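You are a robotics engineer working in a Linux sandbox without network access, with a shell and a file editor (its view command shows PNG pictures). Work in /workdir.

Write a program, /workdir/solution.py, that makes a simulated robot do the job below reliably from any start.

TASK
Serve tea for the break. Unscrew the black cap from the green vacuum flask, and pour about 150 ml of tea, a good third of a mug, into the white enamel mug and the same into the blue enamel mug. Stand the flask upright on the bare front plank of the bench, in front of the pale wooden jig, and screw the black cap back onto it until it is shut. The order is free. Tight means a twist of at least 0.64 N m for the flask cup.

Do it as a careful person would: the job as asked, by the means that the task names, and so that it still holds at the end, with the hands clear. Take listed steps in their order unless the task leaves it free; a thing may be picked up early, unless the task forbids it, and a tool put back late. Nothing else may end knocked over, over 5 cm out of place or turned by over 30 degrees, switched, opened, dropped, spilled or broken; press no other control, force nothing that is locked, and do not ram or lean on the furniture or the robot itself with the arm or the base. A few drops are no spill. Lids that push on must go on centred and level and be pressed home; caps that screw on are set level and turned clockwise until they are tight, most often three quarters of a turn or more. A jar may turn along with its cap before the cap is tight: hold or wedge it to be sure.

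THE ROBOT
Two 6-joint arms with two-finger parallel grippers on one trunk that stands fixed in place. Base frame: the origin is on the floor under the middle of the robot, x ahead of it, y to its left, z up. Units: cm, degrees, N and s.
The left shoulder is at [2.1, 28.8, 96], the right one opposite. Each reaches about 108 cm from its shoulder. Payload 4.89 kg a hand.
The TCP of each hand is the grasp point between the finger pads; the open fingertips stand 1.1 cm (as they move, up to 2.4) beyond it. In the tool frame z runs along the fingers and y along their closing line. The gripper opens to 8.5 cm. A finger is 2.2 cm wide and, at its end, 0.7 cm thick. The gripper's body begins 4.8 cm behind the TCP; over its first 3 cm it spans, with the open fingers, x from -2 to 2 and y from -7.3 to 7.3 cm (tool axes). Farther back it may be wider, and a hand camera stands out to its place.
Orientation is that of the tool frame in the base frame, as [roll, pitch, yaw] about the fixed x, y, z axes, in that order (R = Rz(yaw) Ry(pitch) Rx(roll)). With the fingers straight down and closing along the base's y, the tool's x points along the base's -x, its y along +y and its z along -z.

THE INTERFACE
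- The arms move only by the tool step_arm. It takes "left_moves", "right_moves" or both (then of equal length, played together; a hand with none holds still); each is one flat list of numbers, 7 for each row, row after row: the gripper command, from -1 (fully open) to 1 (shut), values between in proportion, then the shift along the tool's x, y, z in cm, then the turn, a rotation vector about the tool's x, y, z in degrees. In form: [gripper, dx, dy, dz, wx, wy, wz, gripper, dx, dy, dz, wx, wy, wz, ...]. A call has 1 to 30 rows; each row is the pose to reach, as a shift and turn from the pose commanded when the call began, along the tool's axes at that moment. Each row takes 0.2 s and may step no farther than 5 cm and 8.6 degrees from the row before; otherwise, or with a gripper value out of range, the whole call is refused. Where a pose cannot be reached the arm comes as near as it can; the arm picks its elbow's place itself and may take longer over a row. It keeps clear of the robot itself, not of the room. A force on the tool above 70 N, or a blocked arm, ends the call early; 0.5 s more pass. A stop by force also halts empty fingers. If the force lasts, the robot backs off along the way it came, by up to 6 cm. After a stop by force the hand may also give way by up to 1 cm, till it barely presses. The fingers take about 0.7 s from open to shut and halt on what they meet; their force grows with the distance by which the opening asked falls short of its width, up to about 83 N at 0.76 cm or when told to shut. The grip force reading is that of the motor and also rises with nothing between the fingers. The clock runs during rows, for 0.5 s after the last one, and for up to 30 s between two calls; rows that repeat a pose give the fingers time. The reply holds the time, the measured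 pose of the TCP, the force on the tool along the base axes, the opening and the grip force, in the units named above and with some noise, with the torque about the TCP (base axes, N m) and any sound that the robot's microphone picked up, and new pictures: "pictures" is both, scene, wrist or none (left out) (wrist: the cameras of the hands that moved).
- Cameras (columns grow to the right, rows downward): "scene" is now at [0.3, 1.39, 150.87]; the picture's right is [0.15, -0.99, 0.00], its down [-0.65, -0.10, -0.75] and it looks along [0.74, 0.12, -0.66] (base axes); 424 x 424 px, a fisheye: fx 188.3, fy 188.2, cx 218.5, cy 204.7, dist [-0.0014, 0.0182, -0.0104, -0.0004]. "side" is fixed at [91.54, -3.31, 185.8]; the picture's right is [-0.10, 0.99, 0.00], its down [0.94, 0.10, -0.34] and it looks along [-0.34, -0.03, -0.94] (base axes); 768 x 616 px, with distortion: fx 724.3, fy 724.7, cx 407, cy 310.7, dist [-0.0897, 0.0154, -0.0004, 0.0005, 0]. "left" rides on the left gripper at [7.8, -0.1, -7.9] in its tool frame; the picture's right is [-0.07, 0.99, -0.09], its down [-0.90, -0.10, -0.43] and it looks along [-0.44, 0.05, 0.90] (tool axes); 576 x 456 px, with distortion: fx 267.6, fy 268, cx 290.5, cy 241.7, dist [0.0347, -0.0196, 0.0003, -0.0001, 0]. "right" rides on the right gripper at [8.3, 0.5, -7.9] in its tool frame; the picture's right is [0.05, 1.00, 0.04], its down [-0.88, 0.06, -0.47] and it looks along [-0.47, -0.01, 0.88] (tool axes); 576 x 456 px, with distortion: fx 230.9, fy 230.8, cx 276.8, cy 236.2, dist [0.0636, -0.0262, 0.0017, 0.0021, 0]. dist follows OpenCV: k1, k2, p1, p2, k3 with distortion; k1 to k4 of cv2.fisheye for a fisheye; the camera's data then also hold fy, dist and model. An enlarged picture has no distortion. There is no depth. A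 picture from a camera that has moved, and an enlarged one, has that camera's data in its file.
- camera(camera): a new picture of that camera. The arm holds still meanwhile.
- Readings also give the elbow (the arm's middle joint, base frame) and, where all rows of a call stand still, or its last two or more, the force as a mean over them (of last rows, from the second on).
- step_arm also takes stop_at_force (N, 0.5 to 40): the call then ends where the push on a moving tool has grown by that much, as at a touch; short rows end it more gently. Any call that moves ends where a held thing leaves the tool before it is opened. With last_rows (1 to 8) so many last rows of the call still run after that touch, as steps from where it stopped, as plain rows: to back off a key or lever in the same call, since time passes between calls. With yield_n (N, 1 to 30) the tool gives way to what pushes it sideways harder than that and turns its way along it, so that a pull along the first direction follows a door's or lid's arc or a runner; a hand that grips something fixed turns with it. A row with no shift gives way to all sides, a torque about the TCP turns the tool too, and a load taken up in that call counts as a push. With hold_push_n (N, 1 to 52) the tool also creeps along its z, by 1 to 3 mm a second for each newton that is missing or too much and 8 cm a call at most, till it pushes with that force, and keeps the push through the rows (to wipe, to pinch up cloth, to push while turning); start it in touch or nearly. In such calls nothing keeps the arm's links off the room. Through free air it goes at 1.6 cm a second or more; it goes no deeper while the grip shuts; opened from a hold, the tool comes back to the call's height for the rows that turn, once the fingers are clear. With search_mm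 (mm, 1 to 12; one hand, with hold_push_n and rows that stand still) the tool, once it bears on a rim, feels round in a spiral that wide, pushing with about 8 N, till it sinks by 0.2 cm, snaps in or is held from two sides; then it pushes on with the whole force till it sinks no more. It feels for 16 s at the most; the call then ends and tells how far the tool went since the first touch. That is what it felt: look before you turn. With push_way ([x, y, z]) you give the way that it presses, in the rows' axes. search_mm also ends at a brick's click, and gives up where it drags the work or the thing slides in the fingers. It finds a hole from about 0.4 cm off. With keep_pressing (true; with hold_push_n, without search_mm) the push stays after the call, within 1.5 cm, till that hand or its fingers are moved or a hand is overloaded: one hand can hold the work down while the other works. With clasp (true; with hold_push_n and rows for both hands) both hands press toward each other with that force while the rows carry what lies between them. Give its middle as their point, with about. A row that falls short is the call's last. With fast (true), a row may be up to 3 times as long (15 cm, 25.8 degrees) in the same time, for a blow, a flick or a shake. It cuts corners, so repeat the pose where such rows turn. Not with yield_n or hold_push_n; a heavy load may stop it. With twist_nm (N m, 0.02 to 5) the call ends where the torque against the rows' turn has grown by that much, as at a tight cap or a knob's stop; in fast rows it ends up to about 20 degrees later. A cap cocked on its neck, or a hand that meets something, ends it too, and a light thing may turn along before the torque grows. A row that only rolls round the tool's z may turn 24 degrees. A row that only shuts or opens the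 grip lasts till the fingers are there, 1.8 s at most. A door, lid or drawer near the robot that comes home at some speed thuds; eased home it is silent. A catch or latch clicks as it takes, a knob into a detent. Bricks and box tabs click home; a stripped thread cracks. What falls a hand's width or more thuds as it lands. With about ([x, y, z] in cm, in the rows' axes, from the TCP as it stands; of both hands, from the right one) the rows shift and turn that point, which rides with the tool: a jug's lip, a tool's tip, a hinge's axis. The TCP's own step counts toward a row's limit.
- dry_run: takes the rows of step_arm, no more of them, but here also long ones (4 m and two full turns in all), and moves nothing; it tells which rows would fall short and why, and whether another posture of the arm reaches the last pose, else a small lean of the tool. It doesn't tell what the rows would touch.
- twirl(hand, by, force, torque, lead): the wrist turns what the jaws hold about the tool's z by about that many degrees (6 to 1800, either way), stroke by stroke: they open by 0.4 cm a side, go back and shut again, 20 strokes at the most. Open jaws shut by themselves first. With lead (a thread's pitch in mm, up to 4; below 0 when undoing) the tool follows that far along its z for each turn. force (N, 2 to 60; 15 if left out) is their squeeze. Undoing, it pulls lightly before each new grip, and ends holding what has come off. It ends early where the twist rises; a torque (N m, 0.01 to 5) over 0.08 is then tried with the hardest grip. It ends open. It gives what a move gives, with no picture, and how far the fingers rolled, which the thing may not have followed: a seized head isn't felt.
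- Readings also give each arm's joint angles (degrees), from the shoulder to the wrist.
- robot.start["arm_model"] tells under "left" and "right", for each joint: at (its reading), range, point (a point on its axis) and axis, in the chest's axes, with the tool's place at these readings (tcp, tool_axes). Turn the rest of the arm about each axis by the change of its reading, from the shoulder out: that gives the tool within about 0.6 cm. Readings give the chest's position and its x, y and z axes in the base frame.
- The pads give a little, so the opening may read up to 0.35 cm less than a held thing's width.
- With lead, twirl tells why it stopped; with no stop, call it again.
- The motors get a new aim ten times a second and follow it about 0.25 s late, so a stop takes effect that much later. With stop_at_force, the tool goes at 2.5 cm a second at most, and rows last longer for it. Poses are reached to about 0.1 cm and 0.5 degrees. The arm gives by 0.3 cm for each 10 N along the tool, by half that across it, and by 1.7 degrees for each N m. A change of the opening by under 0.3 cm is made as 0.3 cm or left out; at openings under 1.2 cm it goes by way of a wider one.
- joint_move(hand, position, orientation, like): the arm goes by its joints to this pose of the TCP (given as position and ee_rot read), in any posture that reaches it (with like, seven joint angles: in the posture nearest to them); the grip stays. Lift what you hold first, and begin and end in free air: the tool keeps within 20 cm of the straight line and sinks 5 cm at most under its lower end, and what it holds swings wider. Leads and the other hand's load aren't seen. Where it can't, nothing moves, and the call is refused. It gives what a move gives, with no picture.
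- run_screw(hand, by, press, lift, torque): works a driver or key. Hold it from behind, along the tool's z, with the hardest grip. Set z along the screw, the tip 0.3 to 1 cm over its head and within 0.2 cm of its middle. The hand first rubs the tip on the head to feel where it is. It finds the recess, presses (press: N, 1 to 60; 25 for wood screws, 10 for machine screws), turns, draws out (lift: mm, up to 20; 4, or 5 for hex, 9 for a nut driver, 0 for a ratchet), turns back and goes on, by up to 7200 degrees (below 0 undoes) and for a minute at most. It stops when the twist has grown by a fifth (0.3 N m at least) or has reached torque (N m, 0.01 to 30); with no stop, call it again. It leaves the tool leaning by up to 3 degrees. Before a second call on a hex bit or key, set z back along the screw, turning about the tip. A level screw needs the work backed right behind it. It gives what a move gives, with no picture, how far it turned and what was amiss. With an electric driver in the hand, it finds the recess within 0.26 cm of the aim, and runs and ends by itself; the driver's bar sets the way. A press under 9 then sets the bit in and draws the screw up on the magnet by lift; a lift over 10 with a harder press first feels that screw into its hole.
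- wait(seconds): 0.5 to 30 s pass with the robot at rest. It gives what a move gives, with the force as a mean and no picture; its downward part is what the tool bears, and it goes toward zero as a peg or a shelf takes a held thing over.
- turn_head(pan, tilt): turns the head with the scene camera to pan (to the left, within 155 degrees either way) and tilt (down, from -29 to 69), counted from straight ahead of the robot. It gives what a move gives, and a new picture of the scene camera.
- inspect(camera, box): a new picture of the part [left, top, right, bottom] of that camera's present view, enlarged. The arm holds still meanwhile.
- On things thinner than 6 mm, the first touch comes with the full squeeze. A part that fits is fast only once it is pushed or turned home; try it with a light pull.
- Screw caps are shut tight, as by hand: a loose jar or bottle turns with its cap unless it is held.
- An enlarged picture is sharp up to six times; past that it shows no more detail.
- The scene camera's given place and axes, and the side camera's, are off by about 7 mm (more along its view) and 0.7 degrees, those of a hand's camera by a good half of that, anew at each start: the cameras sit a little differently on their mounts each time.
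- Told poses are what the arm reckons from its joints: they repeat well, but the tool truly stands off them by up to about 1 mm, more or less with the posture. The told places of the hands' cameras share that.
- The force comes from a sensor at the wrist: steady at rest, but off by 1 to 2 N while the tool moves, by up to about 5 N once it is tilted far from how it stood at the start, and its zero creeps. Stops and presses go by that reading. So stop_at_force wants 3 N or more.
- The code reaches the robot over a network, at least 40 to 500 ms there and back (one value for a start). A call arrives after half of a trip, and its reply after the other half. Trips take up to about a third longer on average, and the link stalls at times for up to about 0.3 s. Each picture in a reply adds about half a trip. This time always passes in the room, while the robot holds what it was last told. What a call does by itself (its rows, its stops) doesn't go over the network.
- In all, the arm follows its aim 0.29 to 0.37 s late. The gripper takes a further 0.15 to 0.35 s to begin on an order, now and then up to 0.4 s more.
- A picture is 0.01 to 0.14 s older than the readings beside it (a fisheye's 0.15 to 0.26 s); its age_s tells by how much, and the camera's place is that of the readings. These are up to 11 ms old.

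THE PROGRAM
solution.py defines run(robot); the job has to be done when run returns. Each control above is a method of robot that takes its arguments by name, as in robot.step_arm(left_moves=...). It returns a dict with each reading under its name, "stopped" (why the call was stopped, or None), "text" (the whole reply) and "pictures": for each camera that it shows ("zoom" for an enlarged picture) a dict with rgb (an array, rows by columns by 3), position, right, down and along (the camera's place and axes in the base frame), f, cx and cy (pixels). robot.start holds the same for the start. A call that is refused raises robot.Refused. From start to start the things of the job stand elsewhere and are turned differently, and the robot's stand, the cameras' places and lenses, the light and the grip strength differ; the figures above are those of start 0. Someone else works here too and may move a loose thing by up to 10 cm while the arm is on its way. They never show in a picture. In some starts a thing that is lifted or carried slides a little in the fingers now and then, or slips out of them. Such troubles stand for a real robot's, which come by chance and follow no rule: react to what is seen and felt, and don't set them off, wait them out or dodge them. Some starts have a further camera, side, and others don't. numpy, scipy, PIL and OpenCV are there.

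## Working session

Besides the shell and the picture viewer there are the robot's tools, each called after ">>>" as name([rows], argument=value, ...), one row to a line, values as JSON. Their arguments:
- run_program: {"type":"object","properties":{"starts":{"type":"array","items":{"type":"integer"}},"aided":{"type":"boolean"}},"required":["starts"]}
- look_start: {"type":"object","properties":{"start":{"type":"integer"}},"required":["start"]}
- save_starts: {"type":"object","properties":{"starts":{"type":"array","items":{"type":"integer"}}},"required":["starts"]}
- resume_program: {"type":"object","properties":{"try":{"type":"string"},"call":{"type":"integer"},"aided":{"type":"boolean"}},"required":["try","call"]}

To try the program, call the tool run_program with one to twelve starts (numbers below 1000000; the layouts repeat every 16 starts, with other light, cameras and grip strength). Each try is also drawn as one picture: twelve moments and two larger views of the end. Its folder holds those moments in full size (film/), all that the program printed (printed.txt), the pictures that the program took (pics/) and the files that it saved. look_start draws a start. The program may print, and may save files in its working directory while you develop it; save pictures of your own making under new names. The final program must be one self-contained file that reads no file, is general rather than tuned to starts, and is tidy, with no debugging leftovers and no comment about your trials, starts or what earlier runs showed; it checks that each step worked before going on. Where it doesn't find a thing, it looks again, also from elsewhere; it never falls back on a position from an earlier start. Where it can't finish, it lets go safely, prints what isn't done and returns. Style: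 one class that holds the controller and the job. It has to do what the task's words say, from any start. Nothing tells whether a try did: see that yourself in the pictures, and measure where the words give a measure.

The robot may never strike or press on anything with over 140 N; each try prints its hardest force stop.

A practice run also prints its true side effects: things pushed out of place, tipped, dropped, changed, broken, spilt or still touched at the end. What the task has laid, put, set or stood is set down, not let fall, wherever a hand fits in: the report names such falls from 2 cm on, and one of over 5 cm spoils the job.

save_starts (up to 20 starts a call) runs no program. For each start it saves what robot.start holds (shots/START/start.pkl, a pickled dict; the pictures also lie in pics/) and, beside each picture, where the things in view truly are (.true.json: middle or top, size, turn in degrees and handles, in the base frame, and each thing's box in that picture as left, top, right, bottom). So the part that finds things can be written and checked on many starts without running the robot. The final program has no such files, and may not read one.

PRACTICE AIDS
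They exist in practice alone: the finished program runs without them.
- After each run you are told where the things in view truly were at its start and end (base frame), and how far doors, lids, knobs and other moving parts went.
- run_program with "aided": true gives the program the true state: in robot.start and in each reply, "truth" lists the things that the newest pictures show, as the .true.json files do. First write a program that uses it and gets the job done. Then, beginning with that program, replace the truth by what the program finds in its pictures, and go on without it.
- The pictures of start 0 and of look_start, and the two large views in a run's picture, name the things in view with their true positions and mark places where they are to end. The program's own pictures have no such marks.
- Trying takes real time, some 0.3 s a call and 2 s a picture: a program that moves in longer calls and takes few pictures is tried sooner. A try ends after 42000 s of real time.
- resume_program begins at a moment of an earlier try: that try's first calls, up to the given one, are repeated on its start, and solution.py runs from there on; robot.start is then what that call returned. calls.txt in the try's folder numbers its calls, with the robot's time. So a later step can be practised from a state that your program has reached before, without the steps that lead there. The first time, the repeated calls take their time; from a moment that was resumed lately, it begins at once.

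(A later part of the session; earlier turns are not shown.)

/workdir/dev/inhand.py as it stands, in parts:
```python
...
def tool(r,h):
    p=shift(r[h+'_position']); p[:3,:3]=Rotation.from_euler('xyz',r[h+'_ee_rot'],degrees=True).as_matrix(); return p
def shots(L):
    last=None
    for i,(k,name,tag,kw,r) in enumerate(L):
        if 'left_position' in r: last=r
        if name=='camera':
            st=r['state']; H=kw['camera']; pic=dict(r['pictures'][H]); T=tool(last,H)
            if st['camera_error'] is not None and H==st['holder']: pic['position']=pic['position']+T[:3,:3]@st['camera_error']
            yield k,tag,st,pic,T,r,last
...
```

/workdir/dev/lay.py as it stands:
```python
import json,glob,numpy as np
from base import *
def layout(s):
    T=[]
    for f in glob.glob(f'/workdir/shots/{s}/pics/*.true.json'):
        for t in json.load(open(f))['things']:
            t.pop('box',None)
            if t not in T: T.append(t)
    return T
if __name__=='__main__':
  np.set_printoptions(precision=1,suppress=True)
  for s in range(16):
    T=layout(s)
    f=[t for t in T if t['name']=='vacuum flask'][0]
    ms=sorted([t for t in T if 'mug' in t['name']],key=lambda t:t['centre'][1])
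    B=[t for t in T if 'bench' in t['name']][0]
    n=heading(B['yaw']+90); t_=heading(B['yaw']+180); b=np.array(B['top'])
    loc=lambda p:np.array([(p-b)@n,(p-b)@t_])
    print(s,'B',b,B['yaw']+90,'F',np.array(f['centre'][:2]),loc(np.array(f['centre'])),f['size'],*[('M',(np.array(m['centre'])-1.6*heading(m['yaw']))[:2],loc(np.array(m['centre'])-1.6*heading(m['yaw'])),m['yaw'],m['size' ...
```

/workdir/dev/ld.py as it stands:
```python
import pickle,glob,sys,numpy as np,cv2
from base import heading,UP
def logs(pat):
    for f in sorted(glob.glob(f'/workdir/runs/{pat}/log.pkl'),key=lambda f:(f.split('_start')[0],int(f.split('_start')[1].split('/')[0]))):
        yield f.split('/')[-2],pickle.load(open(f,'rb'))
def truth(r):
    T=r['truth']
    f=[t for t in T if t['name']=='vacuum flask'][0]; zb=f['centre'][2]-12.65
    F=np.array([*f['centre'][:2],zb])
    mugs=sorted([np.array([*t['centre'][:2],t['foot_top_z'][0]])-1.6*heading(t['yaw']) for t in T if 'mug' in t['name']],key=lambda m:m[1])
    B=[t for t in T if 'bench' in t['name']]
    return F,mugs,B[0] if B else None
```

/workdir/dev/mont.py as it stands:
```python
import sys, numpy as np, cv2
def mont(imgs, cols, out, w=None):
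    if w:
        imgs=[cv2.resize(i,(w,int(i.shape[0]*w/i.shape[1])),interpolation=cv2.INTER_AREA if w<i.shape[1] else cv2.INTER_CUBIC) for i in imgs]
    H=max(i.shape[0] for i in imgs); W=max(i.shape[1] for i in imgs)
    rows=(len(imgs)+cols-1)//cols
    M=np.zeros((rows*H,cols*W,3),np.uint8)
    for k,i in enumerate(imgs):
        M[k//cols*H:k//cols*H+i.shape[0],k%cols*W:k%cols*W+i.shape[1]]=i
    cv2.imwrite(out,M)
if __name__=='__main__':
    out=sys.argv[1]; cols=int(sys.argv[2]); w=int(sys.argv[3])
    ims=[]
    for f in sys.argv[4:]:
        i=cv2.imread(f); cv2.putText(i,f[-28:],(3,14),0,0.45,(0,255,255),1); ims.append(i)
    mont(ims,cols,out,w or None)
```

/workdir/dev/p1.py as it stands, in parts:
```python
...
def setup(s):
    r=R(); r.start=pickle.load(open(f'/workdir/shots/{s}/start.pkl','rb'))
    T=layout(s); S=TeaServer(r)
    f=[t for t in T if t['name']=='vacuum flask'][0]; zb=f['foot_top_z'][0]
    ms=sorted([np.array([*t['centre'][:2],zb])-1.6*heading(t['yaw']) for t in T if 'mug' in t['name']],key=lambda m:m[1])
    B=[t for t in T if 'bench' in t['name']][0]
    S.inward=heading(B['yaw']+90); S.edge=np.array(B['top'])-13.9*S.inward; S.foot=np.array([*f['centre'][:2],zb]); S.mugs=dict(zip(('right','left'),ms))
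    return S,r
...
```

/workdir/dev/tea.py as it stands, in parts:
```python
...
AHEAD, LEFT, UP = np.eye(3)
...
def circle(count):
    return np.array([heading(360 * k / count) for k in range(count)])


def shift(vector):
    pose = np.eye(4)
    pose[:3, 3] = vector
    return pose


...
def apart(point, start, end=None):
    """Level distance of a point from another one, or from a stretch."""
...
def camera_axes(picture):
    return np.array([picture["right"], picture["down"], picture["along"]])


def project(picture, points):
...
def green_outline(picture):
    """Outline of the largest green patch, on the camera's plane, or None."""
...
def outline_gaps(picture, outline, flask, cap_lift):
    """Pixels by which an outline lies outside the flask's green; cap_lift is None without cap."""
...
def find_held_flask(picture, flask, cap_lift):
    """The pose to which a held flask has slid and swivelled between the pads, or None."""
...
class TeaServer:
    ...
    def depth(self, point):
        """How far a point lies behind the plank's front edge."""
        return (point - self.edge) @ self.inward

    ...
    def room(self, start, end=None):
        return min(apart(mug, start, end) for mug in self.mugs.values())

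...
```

```bash
cd /workdir/dev && python3 - <<'E'
from inhand import *
import pickle
for n,L in logs('009_start10'):
    for k,name,tag,kw,r in L:
        if k in (46,48,50,84,86,88,90):
            st=r['state']; print(k,st['leaning'],st['mugs'],r['right_joint angles'],tool(r,'right')[:3,2],st['edge'],st['inward'])
E
python3 p1.py
```

```text
46 None {'right': array([78.39, -5.27, 76.44]), 'left': array([78.36, 22.89, 76.44])} [37.3, 45.2, 0.0, 80.5, 29.9, -124.3, 3.1] [ 1.    0.05 -0.08] [74.07  6.93 76.44] [1.   0.06 0.  ]
48 (array([78.46, -5.15, 76.44]), np.int64(-57)) {'right': array([78.46, -5.15, 76.44]), 'left': array([78.18, 22.87, 76.44])} [36.4, 44.2, 0.0, 74.1, 9.2, -117.7, 31.5] [ 0.95  0.12 -0.29] [74.07  6.93 76.44] [1.   0.06 0.  ]
50 (array([78.48, -5.12, 76.44]), np.int64(-57)) {'right': array([78.48, -5.12, 76.44]), 'left': array([78.18, 22.87, 76.44])} [21.5, 43.5, 0.0, 94.4, 45.6, -73.7, 65.5] [ 0.79  0.61 -0.04] [74.07  6.93 76.44] [1.   0.06 0.  ]
84 None {'right': array([78.49, -5.15, 76.44]), 'left': array([78.18, 22.87, 76.44])} [38.9, 49.0, 0.0, 73.3, 26.2, -125.8, 3.2] [ 1.    0.05 -0.09] [74.07  6.93 76.44] [1.   0.06 0.  ]
86 (array([78.29, 22.89, 76.44]), np.int64(63)) {'right': array([78.51, -5.09, 76.44]), 'left': array([78.29, 22.89, 76.44])} [39.2, 50.4, 0.0, 62.9, 2.0, -128.4, -8.8] [ 0.96 -0.02 -0.28] [74.07  6.93 76.44] [1.   0.06 0.  ]
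88 (array([78.26, 22.94, 76.44]), np.int64(63)) {'right': array([78.49, -5.03, 76.44]), 'left': array([78.26, 22.94, 76.44])} [44.8, 83.3, 0.0, 4.3, -31.2, -156.1, -24.9] [ 0.9 -0.4 -0.2] [74.07  6.93 76.44] [1.   0.06 0.  ]
90 (array([78.26, 22.94, 76.44]), np.int64(63)) {'right': array([78.49, -5.03, 76.44]), 'left': array([78.26, 22.94, 76.44])} [44.8, 83.7, 0.0, 3.4, -31.8, -156.1, -24.8] [ 0.9 -0.4 -0.2] [74.07  6.93 76.44] [1.   0.06 0.  ]
[[ 0.  0.  0.]
 [ 0.  0.  0.]
 [ 0.  0. -0.]] [180. -85.   0.]
0 left 1.0s work 0.2 [79.4 -6. ] d12 r17.0 cap 0.0 [ 78.3 -58. ]
     capper [16.7 49.6 28.2 77.8 90.  16.7]
     left 2.9 78 d6 [  64   18 -147    8] [  56   -6 -139   43] [  93   45 -100   66] [ 95  46 -99 100]
     right 0.0 -96 d8 [ 63  22 -86   0] [ 54   2 -91 -22] [  37   15 -133  -64] [  37   17 -134 -101]
1 left 1.1s work 9.5 [67.9 12. ] d1 r16.2 cap 0.0 [ 77.6 -26. ]
     capper [31.7 50.2 28.1 78.3 90.  31.7]
     left 0.0 57 d7 [113  46 -90   0] [107  26 -85  21] [108  52 -37  63] [108  54 -36 101]
     right 0.0 -81 d7 [106  43 -79  -1] [100  23 -84 -24] [  92   44 -130  -64] [  92   45 -131 -101]
2 left 1.2s work 5.1 [78.9 -6. ] d6 r15.8 cap 0.0 [ 80.4 -42. ]
     capper [16.8 48.5 29.9 78.4 90.  16.8]
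     left 0.0 48 d11 [ 83  32 -89   0] [ 77  12 -84  21] [ 76  35 -41  64] [ 77  37 -40 101]
     right 0.0 -87 d15 [ 62  21 -82  -1] [ 52   1 -87 -23] [  40   17 -128  -64] [  40   19 -129 -101]
3 left 1.2s work 0.6 [78.5 -4. ] d10 r17.3 cap 0.0 [ 78.5 -44. ]
     capper [18.2 50.1 26.6 76.7 90.  18.2]
     left 0.0 57 d14 [ 96  38 -91   0] [ 90  18 -86  21] [ 91  43 -41  64] [ 92  45 -40 101]
     right 0.0 -87 d15 [ 70  25 -85   0] [ 61   5 -90 -23] [  48   20 -132  -64] [  48   22 -133 -101]
4 right 1.1s work 6.0 [80.2  8. ] d6 r16.2 cap 1.3 [87.2 46. ]
     capper [15.2 50.  25.6 75.7 90.  15.2]
     right 0.0 -63 d9 [106  41 -88   0] [100  21 -83  20] [101  47 -37  63] [101  49 -36 101]
     left 0.0 90 d8 [ 67  23 -84  -1] [ 58   3 -89 -23] [  45   18 -131  -64] [  45   20 -132 -101]
5 right 1.1s work 1.3 [77.6  2. ] d10 r15.6 cap 0.1 [73.4 42. ]
     capper [19.8 50.1 27.7 77.9 90.  19.8]
     right 2.0 -87 d6 [  80   27 -144    7] [  74    4 -136   41] [105  52 -95  66] [106  52 -93 100]
     left 0.0 90 d7 [ 90  36 -81  -1] [ 83  16 -87 -24] [  74   35 -130  -64] [  74   37 -131 -101]
6 right 1.1s work 6.9 [79.  6.] d4 r16.2 cap 0.0 [85.6 44. ]
     capper [16.8 48.5 30.  78.5 90.  16.8]
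     right 0.0 -54 d7 [ 96  38 -90   0] [ 90  18 -85  21] [ 91  43 -41  64] [ 91  45 -40 101]
     left 0.0 87 d11 [ 64  22 -84  -1] [ 55   2 -89 -23] [  41   17 -131  -64] [  41   19 -132 -101]
7 left 1.1s work 3.5 [80.3 -8. ] d8 r17.3 cap 0.1 [ 85.4 -44. ]
     capper [15.2 49.8 26.6 76.5 90.  15.2]
     left 0.1 66 d7 [111  44 -94   0] [105  24 -88  22] [109  51 -41  64] [109  53 -40 101]
     right 0.8 -96 d22 [ 42  10 -70  -2] [ 27 -12 -76 -27] [  26    9 -117  -65] [  26   11 -118 -100]
8 right 1.1s work 8.6 [80.  8.] d3 r15.7 cap 1.0 [87.7 40. ]
     capper [15.2 48.6 30.4 79.  90.  15.2]
     right 1.2 -90 d6 [  90   34 -127    4] [  84   13 -120   33] [105  51 -75  66] [105  52 -74 100]
     left 0.0 84 d16 [ 55  18 -83  -1] [ 44  -3 -88 -23] [  28   11 -129  -64] [  28   13 -130 -101]
9 right 1.0s work 6.4 [76.1  0. ] d5 r15.9 cap 0.0 [85.4 40. ]
     capper [21.5 50.1 26.  76.1 90.  21.5]
     right 0.1 -69 d7 [112  44 -94   0] [107  24 -89  22] [110  52 -41  64] [111  53 -40 101]
     left 0.0 87 d6 [ 87  33 -83  -1] [ 80  13 -88 -23] [  70   32 -132  -64] [  70   33 -133 -101]
10 right 0.9s work 4.6 [82. 10.] d9 r13.5 cap 0.1 [81.1 46. ]
     capper [13.5 51.3 25.5 76.8 90.  13.5]
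     right 9.1 -57 d-2 [  80   30 -124    3] [  74    9 -117   32] [ 94  46 -74  65] [ 95  47 -73 100]
     left 3.2 117 d12 [ 52  15 -48  -4] [ 42  -8 -55 -35] [ 61  29 -95 -66] [  62   30  -96 -100]
11 right 1.0s work 10.7 [75. -2.] d1 r15.4 cap 0.1 [87. 32.]
     capper [23.1 49.7 27.7 77.5 90.  23.1]
     right 1.0 -84 d6 [  96   37 -125    3] [  91   16 -118   32] [110  53 -72  65] [110  54 -71 100]
     left 0.0 81 d11 [ 81  31 -82  -1] [ 74  11 -87 -23] [  64   29 -130  -64] [  64   31 -131 -101]
12 left 1.0s work 4.0 [76.5  0. ] d7 r16.3 cap 0.0 [ 78.8 -40. ]
     capper [21.4 50.2 27.1 77.3 90.  21.4]
     left 0.2 66 d6 [ 105   42 -104    1] [100  22 -98  25] [108  52 -50  64] [108  53 -49 101]
     right 0.0 -87 d6 [ 89  35 -84  -1] [ 82  15 -89 -23] [  71   33 -133  -64] [  71   35 -134 -101]
13 left 1.1s work 4.1 [78.2 -4. ] d7 r16.7 cap 0.0 [ 86.2 -44. ]
     capper [18.3 49.6 27.2 76.8 90.  18.3]
     left 0.1 72 d13 [107  42 -92   0] [101  22 -87  22] [103  49 -41  64] [104  50 -40 101]
     right 0.0 -87 d9 [ 76  28 -86   0] [ 67   8 -91 -22] [  55   24 -133  -64] [  55   26 -134 -101]
14 right 1.1s work 1.2 [76.7  0. ] d10 r15.4 cap 0.1 [75.5 36. ]
     capper [21.3 50.7 26.8 77.5 90.  21.3]
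     right 0.0 -60 d10 [107  44 -90   0] [102  24 -85  21] [103  49 -39  64] [103  51 -38 101]
     left 0.0 84 d19 [ 76  29 -81  -1] [ 68   9 -86 -24] [  59   27 -129  -64] [  58   29 -130 -101]
15 left 1.2s work 0.4 [79.9 -8. ] d10 r18.0 cap 0.1 [ 78.6 -48. ]
     capper [15.2 48.4 30.8 79.2 90.  15.2]
     left 0.1 51 d6 [ 95  38 -99   1] [ 89  18 -94  24] [ 94  45 -48  64] [ 95  47 -47 101]
     right 0.0 -90 d16 [ 57  19 -83  -1] [ 47  -2 -89 -23] [  31   12 -130  -64] [  31   14 -131 -101]
```

View /workdir/runs/009_start10/film.png

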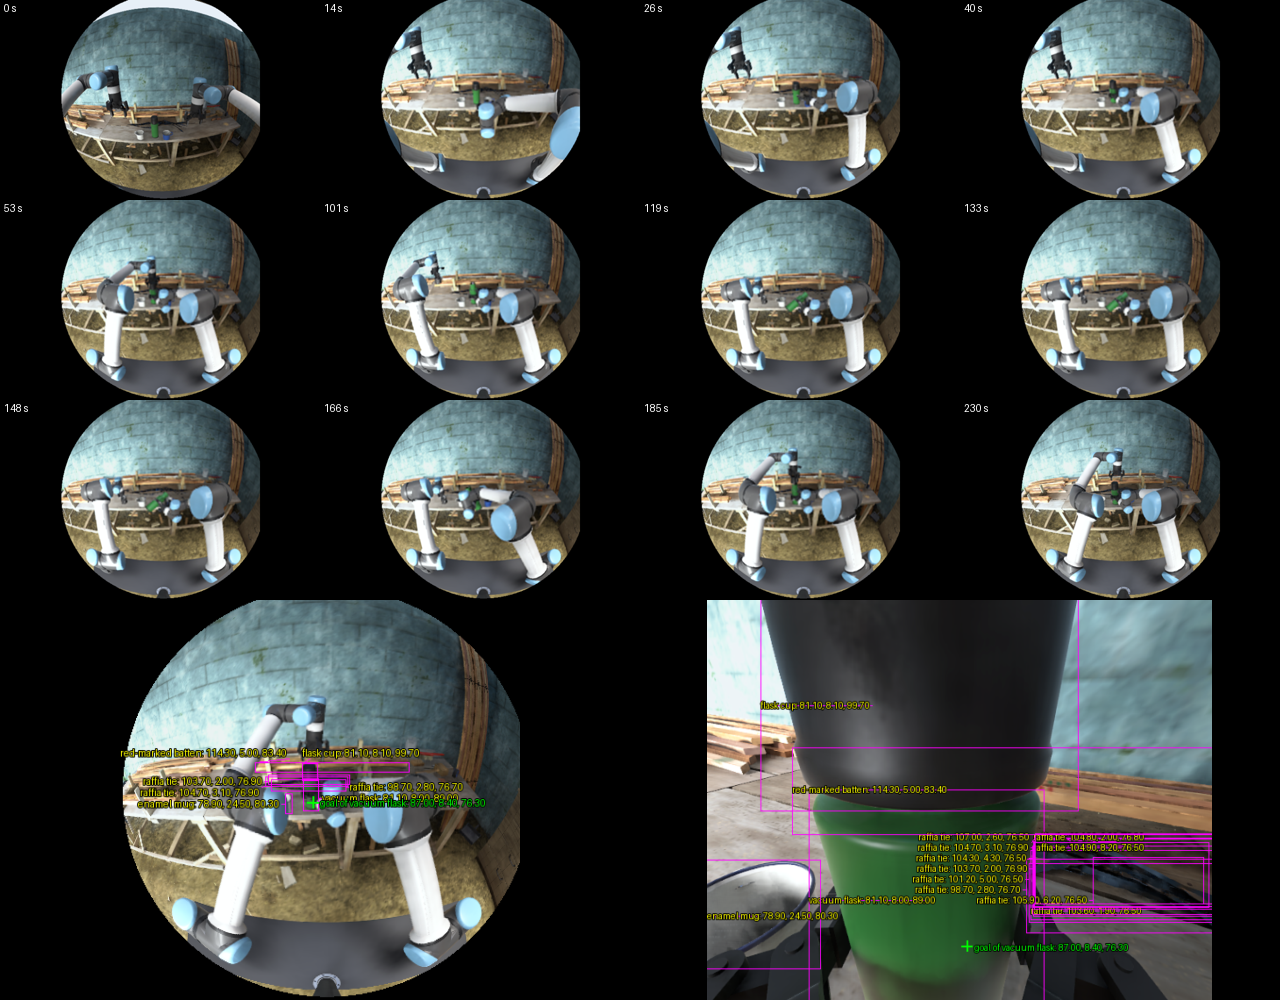

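```bash
cd /workdir/dev && python3 a6.py ../runs/008 | cut -c1-400; python3 inhand.py '009_start*' | cut -c1-150
```

```text
../runs/008_start0/log.pkl right 13:14:49 13:18:56
    g0.0/0(7.31,80) F0.0/0 . . . . . . . . . . . . . . . . g0.0/3(7.31,80) [36 stopped in row 3 (left hand): the force on the tool changed by as much as was asked; the commanded pose now li] C4.4/1 . C4.2/1 . C4.4/1 C4.2/1 C4.4/1 C4.2/1 F0.0/1 . . . . . . . MUG55 [[75.6, 9.1], [73.0, -34.7]]->[[75.8, 8.7], [73.0, -34.7]] . F0.5/3 F1.0/4 . . . C4.2/1
../runs/008_start1/log.pkl left 13:16:16 13:19:46
    g0.0/0(7.37,67) F0.0/0 . . . . . . . F0.5/0 F0.0/1 F0.5/1 F0.5/0 . . . F0.0/0 F0.5/0 g-0.5/7(7.6,66) [36 stopped in row 2 (right hand): the force on the tool changed by as much as was asked; the commanded pose now l] C7.0/7 C8.0/7 C9.2/7 C10.0/7 C11.6/7 . . . F1.0/5 . . . . . . . . . F1.5/5 F2.0/5 F1.5/5 F2.0/5 C5.6/5
../runs/008_start10/log.pkl left 13:14:53 13:18:25
    g0.0/0(7.37,51) F0.0/0 . . . . . . . . . . . . . . . . g0.0/7(7.64,51) [36 stopped in row 2 (right hand): the force on the tool changed by as much as was asked; the commanded pose now l] C7.2/6 C8.2/6 C9.0/6 C10.2/6 C11.6/6 . . . F-0.5/6 . . . . . . . MUG55 [[78.9, 24.5], [79.0, -6.9]]->[[78.9, 24.5], [78.4, -3.3]] . . . . . . C5.8/6
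../runs/008_start11/log.pkl right 13:16:19 13:19:55
    g0.0/0(7.19,44) F0.0/0 . . . . . . . . . . . . . . . . g0.0/9(7.6,45) [36 stopped in row 2 (left hand): the force on the tool changed by as much as was asked; the commanded pose now li] C6.0/13 C8.0/14 [41 stopped in row 1 (left hand): the held thing left the tool; the commanded pose is now the measured one] C9.0/14 C9.8/14 C11.4/14 . . . F0.0/14 . . . . . . . MUG55 [[87.6, 8.9], [78.2, -41.8]
../runs/008_start12/log.pkl left 13:16:14 13:19:57
    g0.0/0(7.33,88) F0.0/0 . . . . . . . . . . . . . . . . g0.0/1(7.33,89) C-0.2/0 C0.0/0 . . . . . . F0.0/0 . . . . . . . MUG55 [[81.3, 39.4], [78.2, -16.0]]->[[81.3, 39.4], [79.7, -10.5]] . . . . . . C0.0/0
../runs/008_start13/log.pkl left 13:15:30 13:19:25
    g0.0/0(7.32,78) F0.0/0 . . . . . . . . . . . . . . . . g0.0/0(7.32,78) C0.0/0 . . . . . . . F0.0/0 . . . . . . . . . . . . . C0.0/0
../runs/008_start17/log.pkl left 13:15:36 13:19:04
    g0.0/0(7.36,47) F0.0/0 . . . . . . . . . . . . . . . . g0.0/7(7.58,47) [36 stopped in row 2 (right hand): the force on the tool changed by as much as was asked; the commanded pose now l] C6.8/4 C7.8/4 C8.8/4 C9.8/4 C11.4/4 C11.2/4 C11.4/4 . F-0.5/4 F0.0/4 F-0.5/4 F0.0/4 F0.0/3 . F0.0/4 . . F-0.5/3 F-0.5/4 F0.0/4 . F-0.5/3 C6.2/3
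../runs/008_start2/log.pkl left 13:14:40 13:18:32
    g0.0/0(7.33,80) F0.0/0 . . . . . . . . . . . . . . . . g0.0/8(7.7,80) [36 stopped in row 2 (right hand): the force on the tool changed by as much as was asked; the commanded pose now l] C7.0/7 [40 stopped in row 1 (right hand): the held thing left the tool; the commanded pose is now the measured one] C8.0/7 C9.0/6 C10.0/6 C11.4/6 . . C11.6/6 F-0.5/7 F-0.5/6 F-0.5/7 . F-0.5/6 . . . . . . . . . 
../runs/008_start5/log.pkl right 13:15:22 13:18:47
    g0.0/0(7.31,68) F0.0/0 F2.0/0 . . . . . F2.0/1 MUG21 [[76.0, 18.2], [75.0, -28.7]]->[[70.9, 30.6], [75.0, -28.7]] . MUG22 [[70.9, 30.6], [75.0, -28.7]]->[[65.5, 38.8], [75.0, -28.7]] F2.0/0 . . . . . . F2.0/1 MUG31 [[65.4, 38.8], [75.0, -28.7]]->[[71.0, 73.1], [75.0, -28.7]] g1.5/7(7.56,69) [36 stopped in row 2 (left hand): the force on the tool changed by as much as was asked; the commanded p
../runs/008_start6/log.pkl right 13:15:36 13:19:02
    g0.0/0(7.32,60) F0.0/0 . . . . . . . . . . . . . . . . MUG33 [[87.9, 21.3], [90.2, -30.3]]->[[93.5, 15.9], [90.2, -30.3]] g7.0/7(7.6,60) MUG34 [[93.5, 15.9], [90.2, -30.3]]->[[94.2, 15.2], [90.2, -30.3]] [36 stopped in row 2 (left hand): the force on the tool changed by as much as was asked; the commanded pose now li] C7.0/6 C8.0/6 C9.0/6 C10.0/6 C11.6/6 . . . F7.0/6 . F7.5/6 F7.0/6 . . . . . 
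../runs/008_start7/log.pkl left 13:14:54 13:18:30
    g0.0/0(7.18,51) F0.0/0 . . . . . . . . . . . . . . . . g0.0/11(7.68,51) [36 stopped in row 2 (right hand): the force on the tool changed by as much as was asked; the commanded pose now l] C7.0/4 C8.0/4 C9.0/4 C10.0/4 C11.4/4 . . . F-0.5/4 . F-0.5/3 . . . . . F-0.5/4 F0.0/3 F-0.5/3 . F-0.5/4 . C5.6/4
../runs/008_start8/log.pkl right 13:16:03 13:19:34
    g0.0/0(7.33,85) F0.0/0 . . . . . . . . . . . . . . . . g0.0/10(7.72,86) [36 stopped in row 2 (left hand): the force on the tool changed by as much as was asked; the commanded pose now li] C7.4/15 C8.4/15 C9.6/15 C10.4/15 C12.0/15 . . . F-0.5/15 . . . F0.0/15 . F-0.5/15 MUG54 [[92.4, 16.2], [79.7, -48.2]]->[[93.1, 13.3], [79.7, -48.2]] . MUG55 [[93.1, 13.3], [79.7, -48.2]]->[[94.8, 9.6], [79.7,
009_start0 [-0.14 -0.25 -0.14]
12 take_flask>sight_flask err [ 0.19 -0.36  0.13]
14 take_flask>sight_flask err [ 0.04 -0.27 -0.03]
16 take_flask>calibrate err [-0.11 -0.23 -0.05]
18 take_flask>calibrate err [ 0.16 -0.23  0.06]
20 take_flask>calibrate err [ 0.11 -0.26 -0.1 ]
22 take_flask>calibrate err [ 0.06 -0.27 -0.02]
24 take_flask>sight_flask err [ 0.01  0.01 -0.15]
26 take_flask>sight_flask err [-0.01  0.05 -0.21]
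29 carry>guide true [0.07 0.02 0.17] tilt -0 seen [0.09 0.03 0.02] -0.1 top [0.06 0.03]
31 carry>guide true [ 0.03 -0.07  0.21] tilt -0 seen [0.06 0.02 0.04] -0.3 top [-0.01  0.02]
009_start7 [-0.11 -0.22  0.07]
12 take_flask>sight_flask err [-0.38 -0.26  0.29]
14 take_flask>sight_flask err [-0.31 -0.26  0.13]
16 take_flask>calibrate err [-0.33 -0.25  0.04]
18 take_flask>calibrate err [-0.26 -0.22  0.2 ]
20 take_flask>calibrate err [-0.19 -0.32  0.07]
22 take_flask>calibrate err [-0.3  -0.26  0.15]
24 take_flask>sight_flask err [-0.16 -0.07  0.01]
26 take_flask>sight_flask err [-0.22 -0.04 -0.01]
29 carry>guide true [ 0.23  0.05 -0.05] tilt -0 seen [ 0.1  -0.02  0.01] -0.6 top [-0.02 -0.02]
31 carry>guide true [ 0.21  0.13 -0.05] tilt -0 seen [0.11 0.01 0.02] -0.5 top [-0.01  0.01]
45 carry>guide true [0.24 0.07 0.03] tilt -0 seen [ 0.14  0.01 -0.02] -1.9 top [-0.26  0.01]
47 carry>guide true [ 0.22  0.03 -0.02] tilt -0 seen [ 0.12 -0.03 -0.  ] -1.9 top [-0.3  -0.03]
49 carry>guide true [ 0.23  0.03 -0.  ] tilt -0 seen [ 0.12 -0.    0.04] -1.7 top [-0.25 -0.  ]
51 lean>guide true [0.24 0.05 0.03] tilt 0 seen [ 0.16 -0.   -0.04] -1.9 top [-0.24 -0.  ]
53 lean>guide true [ 0.22  0.05 -0.03] tilt -1 seen [ 0.11 -0.03 -0.09] -1.9 top [-0.31 -0.03]
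81 lean>guide true [ 0.23  0.03 -0.03] tilt -0 seen [ 0.09 -0.05 -0.12] -2.0 top [-0.33 -0.05]
83 lean>guide true [ 0.17  0.08 -0.09] tilt -0 seen [ 0.09 -0.08 -0.04] -2.3 top [-0.41 -0.08]
85 lean>guide true [ 0.2   0.05 -0.07] tilt 1 seen [ 0.11 -0.05 -0.03] -2.1 top [-0.33 -0.05]
87 carry>guide true [ 0.17  0.08 -0.45] tilt 2 seen [ 0.17  0.04 -0.34] -3.9 top [-0.68  0.04]
89 carry>guide true [-0.04  0.01 -0.03] tilt 2 seen [-0.06 -0.01  0.05] 0.2 top [-0.01 -0.01]
95 take_flask>sight_flask err [-0.24 -0.19  0.1 ]
97 take_flask>sight_flask err [-0.38 -0.1  -0.04]
99 take_flask>sight_flask err [-0.19  0.04  0.06]
102 carry>guide true [ 0.22  0.06 -0.09] tilt -0 seen [ 0.04 -0.01 -0.14] -1.4 top [-0.27 -0.01]
104 carry>guide true [ 0.16  0.07 -0.09] tilt -0 seen [ 0.02 -0.02 -0.09] -1.4 top [-0.28 -0.02]
106 lean>guide true [ 0.2   0.07 -0.09] tilt 0 seen [ 0.06 -0.03 -0.11] -1.3 top [-0.23 -0.03]
108 lean>guide true [ 0.11  0.02 -0.61] tilt -0 seen [ 0.25  0.17 -0.56] -5.3 top [-0.89  0.17]
110 lean>guide true [-0.18 -0.1   0.06] tilt -0 seen [-0.12 -0.09  0.09] -0.2 top [-0.17 -0.09]
112 carry>guide true [-0.1  -0.12  0.08] tilt 2 seen [-0.19 -0.16  0.16] -0.3 top [-0.26 -0.16]
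118 take_flask>sight_flask err [-0.6  -0.1   0.08]
120 take_flask>sight_flask err [-0.39 -0.08 -0.01]
122 take_flask>sight_flask err [-0.25 -0.05  0.  ]
125 carry>guide true [ 0.14  0.03 -1.71] tilt -0 seen [ 0.12  0.02 -1.6 ] -1.8 top [-0.27  0.02]
127 carry>guide true [-0.03  0.09 -0.09] tilt -2 seen [ 0.02  0.01 -0.01] -0.2 top [-0.01  0.01]
129 carry>guide true [-0.01  0.08 -0.14] tilt 2 seen [-0.01 -0.01 -0.02] -0.1 top [-0.02 -0.01]
135 take_flask>sight_flask err [-0.43 -0.15  0.06]
137 take_flask>sight_flask err [-0.45 -0.23  0.01]
139 take_flask>sight_flask err [ 0.   -0.09  0.  ]
142 carry>guide true [0.03 0.13 0.06] tilt 1 seen [-0.05 -0.06 -0.01] -1.8 top [-0.44 -0.06]
144 carry>guide true [ 0.02  0.1  -0.39] tilt -0 seen [-0.12 -0.02 -0.32] -1.1 top [-0.37 -0.02]
146 lean>guide true [ 0.04  0.11 -0.42] tilt 0 seen [-0.14 -0.04 -0.31] -1.1 top [-0.37 -0.04]
148 lean>guide true [ 0.02  0.02 -0.37] tilt -0 seen [ 0.06  0.1  -0.36] -0.9 top [-0.14  0.1 ]
150 lean>guide true [ 0.08  0.06 -0.45] tilt -0 seen [ 0.05  0.08 -0.37] -0.9 top [-0.14  0.08]
152 lean>guide true [ 0.08  0.08 -0.36] tilt 0 seen [-0.05 -0.01 -0.36] -1.2 top [-0.3  -0.01]
154 lean>guide true [ 0.05  0.05 -0.37] tilt -0 seen [-0.08 -0.03 -0.31] -1.1 top [-0.33 -0.03]
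156 carry>guide true [ 0.    0.11 -0.38] tilt -0 seen [-0.05 -0.02 -0.25] -1.3 top [-0.33 -0.02]
169 carry>guide true [-0.12  0.03 -0.34] tilt 1 seen [-0.17 -0.03 -0.32] 0.0 top [-0.17 -0.03]
171 carry>guide true [-0.11  0.13 -0.36] tilt 1 seen [-0.24  0.04 -0.35] 0.3 top [-0.17  0.04]
009_start10 [0.23 0.05 0.08]
12 take_flask>sight_flask err [-0.17  0.13 -0.1 ]
14 take_flask>sight_flask err [-0.16  0.09 -0.03]
16 take_flask>calibrate err [-0.17  0.19 -0.01]
18 take_flask>calibrate err [-0.17 -0.   -0.05]
20 take_flask>calibrate err [-0.24  0.1  -0.04]
22 take_flask>calibrate err [-0.19  0.06 -0.02]
24 take_flask>sight_flask err [-0.05  0.07  0.18]
26 take_flask>sight_flask err [0.02 0.06 0.19]
29 carry>guide true [-0.05 -0.07 -0.09] tilt -0 seen [-0.11  0.03 -0.11] 1.6 top [0.23 0.03]
31 carry>guide true [-0.01  0.02 -0.1 ] tilt -0 seen [-0.08  0.04 -0.09] 1.3 top [0.2  0.04]
45 carry>guide true [-0.08 -0.06 -0.15] tilt -0 seen [-0.03  0.04  0.04] -0.4 top [-0.12  0.04]
47 carry>guide true [-0.04  0.   -0.15] tilt -0 seen [-0.01 -0.02  0.06] -1.2 top [-0.26 -0.02]
49 lean>guide true [-0.02 -0.09 -0.15] tilt 0 seen [-0.   -0.03 -0.01] -1.2 top [-0.25 -0.03]
51 lean>guide true [-0.07 -0.   -0.1 ] tilt -0 seen [-0.04 -0.   -0.16] -0.8 top [-0.21 -0.  ]
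79 lean>guide true [-0.01 -0.06 -0.06] tilt -0 seen [-0.03 -0.01 -0.  ] -0.8 top [-0.21 -0.01]
81 lean>guide true [ 0.01 -0.07 -0.08] tilt -0 seen [ 0.03 -0.04 -0.02] -1.2 top [-0.23 -0.04]
83 lean>guide true [-0.05 -0.02 -0.12] tilt -0 seen [ 0.02 -0.04  0.01] -1.2 top [-0.24 -0.04]
85 carry>guide true [-0.05 -0.04 -0.17] tilt -0 seen [-0.01 -0.02  0.05] -1.2 top [-0.27 -0.02]
87 lean>guide true [-0.02 -0.04 -0.17] tilt 0 seen [ 0.02 -0.05  0.04] -1.5 top [-0.3  -0.05]
89 lean>guide true [-0.05  0.04 -0.15] tilt 1 seen [-0.01 -0.08  0.02] -1.3 top [-0.29 -0.08]
91 lean>guide true [-0.01  0.05 -0.17] tilt -0 seen [-0.02 -0.01  0.03] -1.3 top [-0.3  -0.01]
93 lean>guide true [-0.02 -0.01 -0.18] tilt -0 seen [ 0.06 -0.03  0.04] -1.7 top [-0.31 -0.03]
95 lean>guide true [-0.04 -0.07 -0.15] tilt -0 seen [ 0.01 -0.05  0.07] -1.3 top [-0.27 -0.05]
97 carry>guide true [-0.12 -0.14 -0.16] tilt -0 seen [-0.03 -0.12  0.04] -1.0 top [-0.23 -0.12]
009_start11 [-0.25 -0.03  0.41]
12 take_flask>sight_flask err [-0.39  0.03  0.3 ]
14 take_flask>sight_flask err [-0.46 -0.06  0.34]
16 take_flask>calibrate err [-0.44 -0.02  0.34]
18 take_flask>calibrate err [-0.51  0.02  0.37]
20 take_flask>calibrate err [-0.34 -0.23  0.32]
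22 take_flask>calibrate err [-0.48 -0.05  0.34]
24 take_flask>sight_flask err [-0.09  0.08  0.08]
26 take_flask>sight_flask err [-0.13  0.06  0.08]
29 carry>guide true [ 0.26  0.03 -0.  ] tilt -0 seen [0.14 0.13 0.  ] 0.2 top [0.19 0.13]
31 carry>guide true [ 0.26 -0.01 -0.02] tilt 1 seen [0.18 0.09 0.04] -0.2 top [0.13 0.09]
45 carry>guide true [0.25 0.03 0.02] tilt -0 seen [ 0.25  0.15 -0.08] -1.7 top [-0.11  0.15]
47 carry>guide true [ 0.26 -0.02 -0.08] tilt -0 seen [0.2  0.12 0.04] -1.3 top [-0.08  0.12]
49 carry>guide true [ 0.21  0.03 -0.06] tilt -0 seen [0.19 0.11 0.02] -1.2 top [-0.08  0.11]
51 lean>guide true [ 0.23 -0.02 -0.05] tilt -0 seen [ 0.22  0.09 -0.01] -1.6 top [-0.13  0.09]
53 lean>guide true [ 0.23 -0.08 -0.03] tilt 0 seen [ 0.3   0.11 -0.21] -1.2 top [0.06 0.11]
81 lean>guide true [ 0.21  0.01 -0.08] tilt 0 seen [ 0.31  0.17 -0.16] -1.1 top [0.07 0.17]
83 lean>guide true [0.24 0.03 0.02] tilt -0 seen [0.18 0.15 0.03] -1.6 top [-0.17  0.15]
85 lean>guide true [ 0.22  0.03 -0.  ] tilt -0 seen [ 0.17  0.11 -0.01] -1.4 top [-0.13  0.11]
87 carry>guide true [0.22 0.04 0.02] tilt -0 seen [ 0.2   0.14 -0.1 ] -1.7 top [-0.17  0.14]
89 carry>guide true [ 0.24  0.02 -0.04] tilt -0 seen [ 0.19  0.14 -0.25] -1.6 top [-0.15  0.14]
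91 lean>guide true [ 0.26 -0.02  0.01] tilt 0 seen [0.18 0.16 0.  ] -1.6 top [-0.17  0.16]
93 lean>guide true [ 0.29 -0.01 -0.03] tilt 0 seen [ 0.06  0.13 -0.  ] -0.7 top [-0.09  0.13]
95 lean>guide true [ 0.27  0.02 -0.04] tilt 1 seen [ 0.09  0.09 -0.02] -0.8 top [-0.08  0.09]
97 lean>guide true [ 0.24 -0.03  0.04] tilt -0 seen [0.17 0.14 0.05] -1.7 top [-0.2   0.14]
99 lean>guide true [0.21 0.02 0.04] tilt -0 seen [ 0.17  0.14 -0.17] -1.5 top [-0.16  0.14]
101 carry>guide true [ 0.22  0.07 -0.05] tilt -0 seen [ 0.19  0.17 -0.18] -1.5 top [-0.13  0.17]
113 carry>guide true [ 0.28  0.03 -0.02] tilt 1 seen [0.15 0.08 0.06] -0.6 top [0.02 0.08]
115 carry>guide true [ 0.23  0.01 -0.03] tilt -0 seen [0.15 0.07 0.04] -0.7 top [-0.01  0.07]
```

```bash
cd /workdir/dev && cat > v1.py <<'E'
from inhand import *
from mont import mont
import tea
ims=[]
for n,L in logs('009_start*'):
    for k,tag,st,pic,T,r,last in shots(L):
        if st['hold'] is None or k not in (31,47,49,51): continue
        if n.endswith('0') and not n.endswith('10'): continue
        if (n.endswith('10') and k==51) or (not n.endswith('10') and k==49): continue
        fl=T@np.linalg.inv(st['hold']); e=find_held_flask(pic,fl,st['cap_lift'])
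        im=pic['rgb'][...,::-1].copy()
        o=green_outline(pic); P=project(pic,pic['position']+np.c_[o,np.ones(len(o))]@camera_axes(pic))
        g=outline_gaps(pic,o,e,st['cap_lift'])
        for p,gg in zip(P,g): cv2.circle(im,(int(p[0]),int(p[1])),1,(0,255,255) if abs(gg)<2 else (0,0,255) if gg>0 else (255,0,255),-1)
        ims.append(im)
mont(ims,3,'m1.png')
E
python3 v1.py
```

```text
(no output)
```

View /workdir/dev/m1.png

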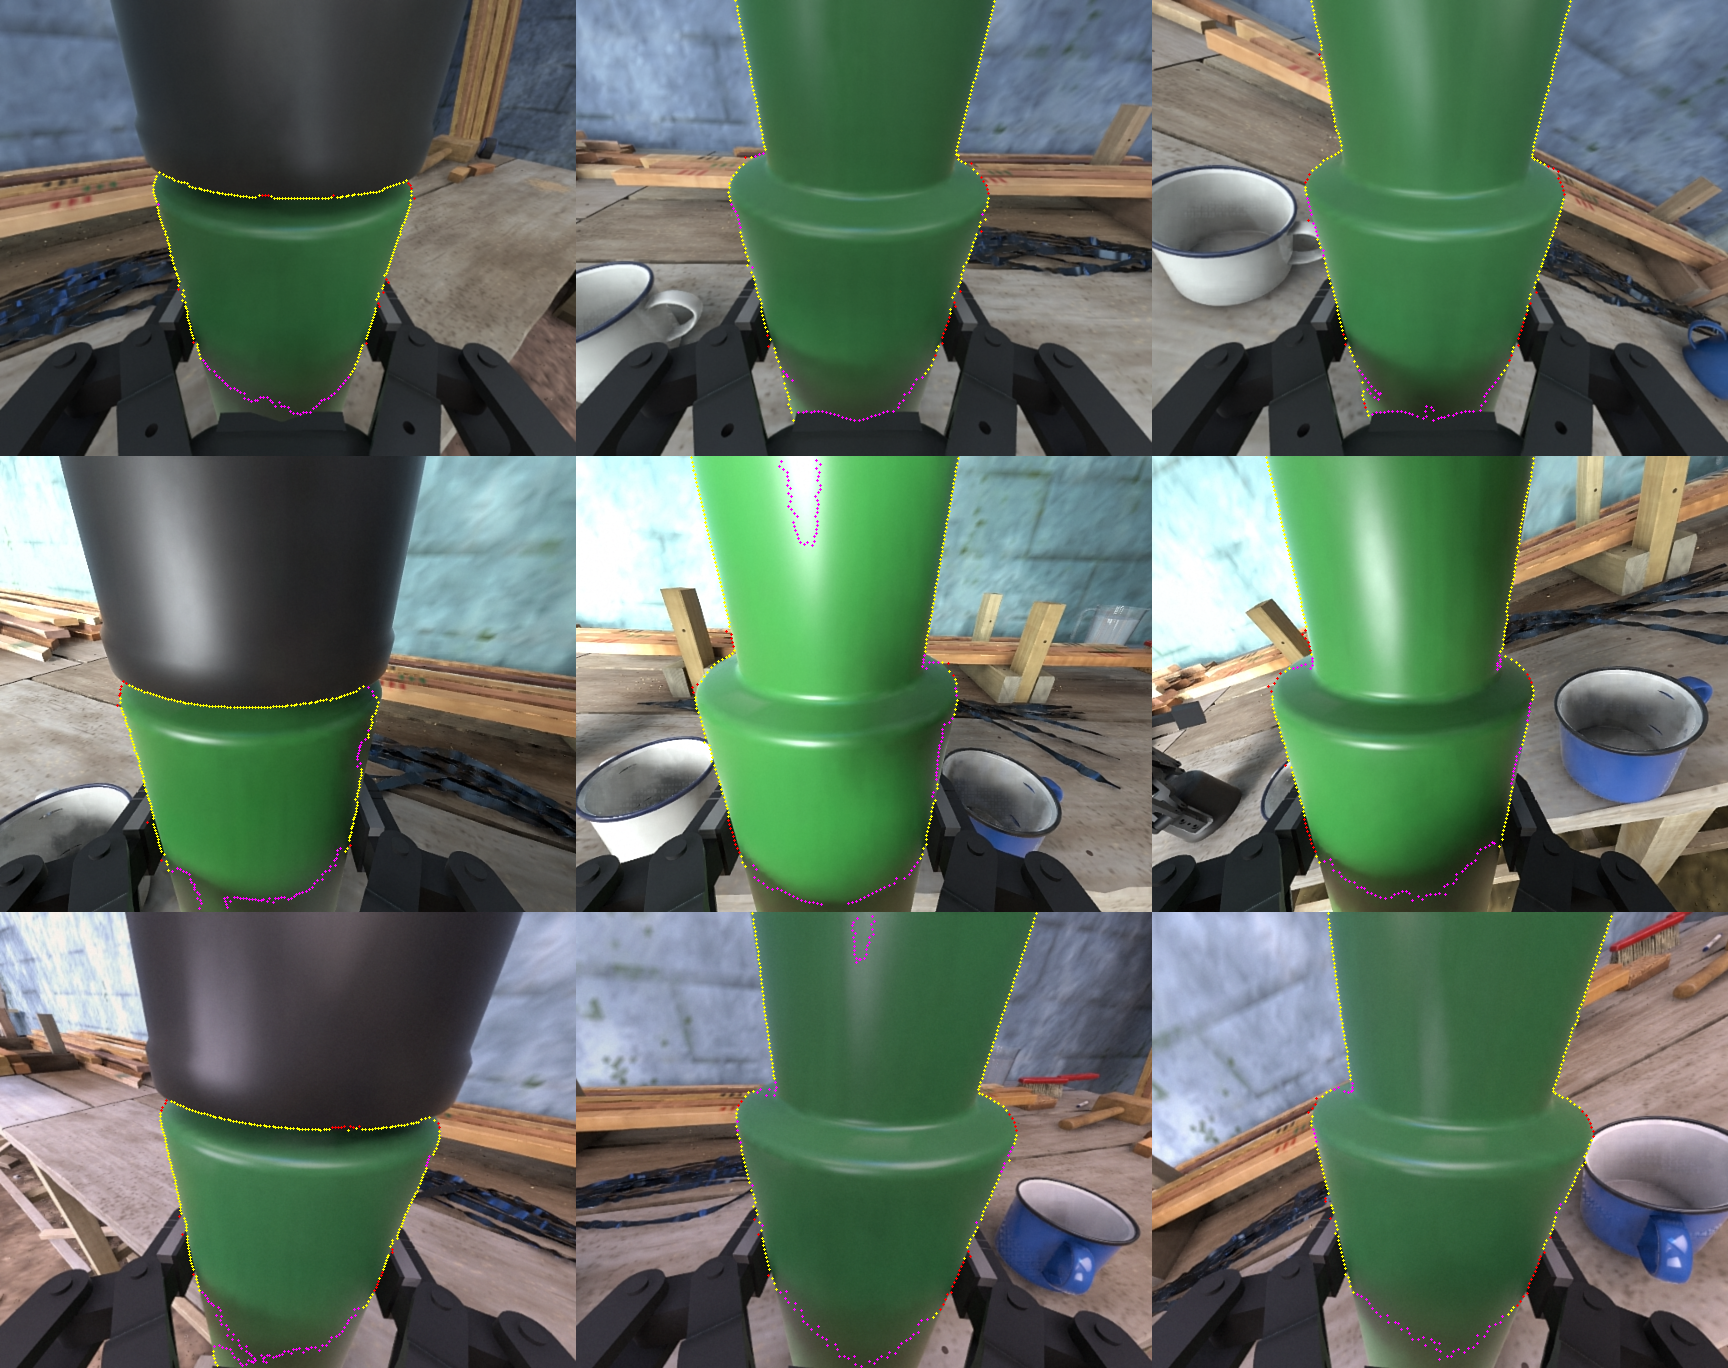

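```bash
cd /workdir/dev && cat > v2.py <<'E'
from inhand import *
import tea
D=[];names=[]
for n,L in logs(sys.argv[1]):
    names.append(n); c=0
    for k,tag,st,pic,T,r,last in shots(L):
        f=[t for t in r.get('truth',[]) if t['name']=='vacuum flask']
        if not f or k>53 or st['holder'] not in r['pictures']: continue
        pic=r['pictures'][st['holder']]
        R=np.eye(4)
        if st['hold'] is not None: R[:3,:3]=(T@np.linalg.inv(st['hold']))[:3,:3]
        if abs(f[0]['tilt']-math.degrees(math.acos(min(1,R[2,2]))))>0.8: break
        fl=shift(f[0]['centre'])@R@shift(-UP*12.65)
        D.append((len(names)-1,pic,green_outline(pic)[::2],fl,st['cap_lift'],T[:3,:3]))
print(len(D))
p0=np.array([3.72,18.9,3.72,19.35,3.4,2.6,2.6,19.85,3.65])
def res(x):
    p=x[:9]; tea.BODY=[(1.35,p[0]),(p[1],p[2]),(p[3],p[4])]; tea.NECK=[(15,p[5]),(25.3,p[6])]; tea.CAP=[(p[7],p[8]),(26.5,p[8])]
    out=[]
    for i,pic,o,fl,cl,R in D:
        e=x[9+6*i:15+6*i]; q=dict(pic); q['position']=pic['position']+R@e[:3]
        Q=Rotation.from_rotvec(np.radians(R@e[3:])).as_matrix()
        for a in('right','down','along'): q[a]=Q@pic[a]
        g=outline_gaps(q,o,fl,cl); out.append(np.sign(g)*np.sqrt(g*g/(1+g*g/2)))
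    return np.r_[np.concatenate(out),x[9:]/0.25*6]
x=np.r_[p0,np.zeros(6*len(names))]
print((res(x)**2).sum())
f=least_squares(res,x,max_nfev=15,diff_step=None); print(2*f.cost,f.x[:9]); print(f.x[9:].reshape(-1,6))
E
python3 v2.py '009_start*'
```

```text
48
9317.267456476708
4553.815740936551 [ 3.74 18.98  3.81 19.2   3.7   2.73  2.74 19.91  3.73]
[[ 0.11 -0.21 -0.28  0.05 -0.28  0.01]
 [-0.04 -0.27  0.09  0.1  -0.09  0.15]
 [ 0.13  0.08 -0.06 -0.1   0.12 -0.19]
 [-0.24  0.06  0.35 -0.05  0.02  0.06]]
```

```bash
cd /workdir/dev && python3 - <<'E'
from p1 import *
for s in range(16):
    S,r=setup(s); T=layout(s); B=[t for t in T if 'bench' in t['name']][0]; c=np.array(B['top']); al=np.cross(UP,S.inward)
    loc=lambda p:np.array([S.depth(p),(p-c)@al])
    print(s,c,B['yaw']+90,'F',S.foot[:2],loc(S.foot),'R',S.mugs['right'][:2],loc(S.mugs['right']),'L',S.mugs['left'][:2],loc(S.mugs['left']),'gap %.0f'%apart(*S.mugs.values()),'F-mug %.0f'%S.room(S.foot))
for s in (16,17,100,1000,54321):
    S,r=setup(s); print(s,s%16,S.foot,S.mugs)
E
```

```text
[[ 0.  0.  0.]
 [ 0.  0.  0.]
 [ 0.  0. -0.]] [180. -85.   0.]
0 [81.2 -0.8 76.6] 1.0 F [83.7 -4.8] [16.3 -4. ] R [ 74.6 -34.4] [  6.7 -33.5] L [75.9 10.7] [ 8.8 11.6] gap 45 F-mug 17
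1 [80.9  5.6 76. ] 1.0 F [75.4 17.3] [ 8.6 11.8] R [75.9 -2.1] [ 8.8 -7.6] L [81.4 37.4] [15.  31.8] gap 40 F-mug 19
2 [87.1 -2.6 76.9] -4.0 F [83.3 12. ] [ 9.1 14.3] R [ 89.2 -18. ] [ 17.1 -15.2] L [95.3 23.1] [20.3 26.2] gap 42 F-mug 16
3 [82.4 -1.  77.1] 0.0 F [73.4  1.6] [4.9 2.6] R [ 84.4 -20.3] [ 15.9 -19.3] L [90.1 36. ] [21.6 37. ] gap 56 F-mug 24
4 [86.3 -9.8 77.8] -6.0 F [ 79.  -15.3] [ 7.2 -6.2] R [ 85.2 -46.8] [ 16.6 -36.9] L [82.5 24. ] [ 6.5 33.2] gap 71 F-mug 32
5 [81.1  6.1 76.3] 6.0 F [ 83.5 -16.1] [ 14.  -22.3] R [ 76.4 -27.9] [  5.7 -33.3] L [74.6 17.4] [ 8.7 11.9] gap 45 F-mug 14
6 [88.7 -2.9 76.8] -1.0 F [88.2 -8.9] [13.5 -6. ] R [ 90.  -31.9] [ 15.7 -29. ] L [86.9 20.2] [11.6 23.1] gap 52 F-mug 23
7 [85.   5.5 77.4] 5.0 F [91.5 12.8] [21.   6.7] R [ 92.2 -20.5] [ 18.8 -26.6] L [81.1 46.1] [13.6 40.8] gap 68 F-mug 33
8 [90.1 -8.5 76.4] -3.0 F [ 91.7 -16.3] [15.9 -7.7] R [ 81.3 -48.5] [  7.2 -40.4] L [93.9 15.5] [16.4 24.2] gap 65 F-mug 32
9 [ 83.9 -11.3  77.5] -6.0 F [ 76.2 -13.2] [ 6.4 -2.7] R [ 79.9 -49.5] [ 13.9 -38.4] L [78.1 15.8] [ 5.3 26.3] gap 65 F-mug 29
10 [87.   8.4 76.3] 3.0 F [81.4  6.9] [ 8.2 -1.2] R [78.6 -5.3] [  4.8 -13.3] L [78.4 23. ] [ 6. 15.] gap 28 F-mug 13
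11 [87.7 -4.5 76.8] -5.0 F [ 89.2 -18.4] [ 16.6 -13.7] R [ 79.2 -43. ] [  8.8 -39.1] L [87.1  7.4] [12.3 11.8] gap 51 F-mug 26
12 [83.4  1.6 76.6] -1.0 F [73.6 17.6] [ 3.8 15.8] R [ 76.6 -16.3] [  7.4 -18. ] L [81.9 37.9] [11.7 36.3] gap 54 F-mug 22
13 [83.1 13.1 77.3] 7.0 F [83.1 16. ] [14.3  2.9] R [ 81.3 -20.4] [  8. -33.] L [83.1 55.5] [19. 42.] gap 76 F-mug 36
14 [80.7 -1.7 76.2] 2.0 F [85.1 -1.7] [18.3 -0.2] R [ 84.5 -41.1] [ 16.3 -39.5] L [87.2 11.3] [20.9 12.8] gap 52 F-mug 13
15 [84.1 -0.9 76.4] -2.0 F [87.1 -4.3] [17.  -3.3] R [ 86.2 -24.9] [ 16.9 -23.9] L [86.1 19.8] [15.1 20.8] gap 45 F-mug 21
16 0 [83.7 -4.7 76.6] {'right': array([ 74.7, -34.4,  76.6]), 'left': array([75.9, 10.8, 76.6])}
17 1 [75.4 17.3 76. ] {'right': array([75.9, -2.1, 76. ]), 'left': array([81.4, 37.4, 76. ])}
100 4 [ 79.  -15.3  77.8] {'right': array([ 85.2, -46.8,  77.8]), 'left': array([82.5, 24. , 77.8])}
1000 8 [ 91.7 -16.3  76.4] {'right': array([ 81.3, -48.5,  76.4]), 'left': array([93.9, 15.5, 76.4])}
54321 1 [75.4 17.3 76. ] {'right': array([75.9, -2.1, 76. ]), 'left': array([81.4, 37.4, 76. ])}
```

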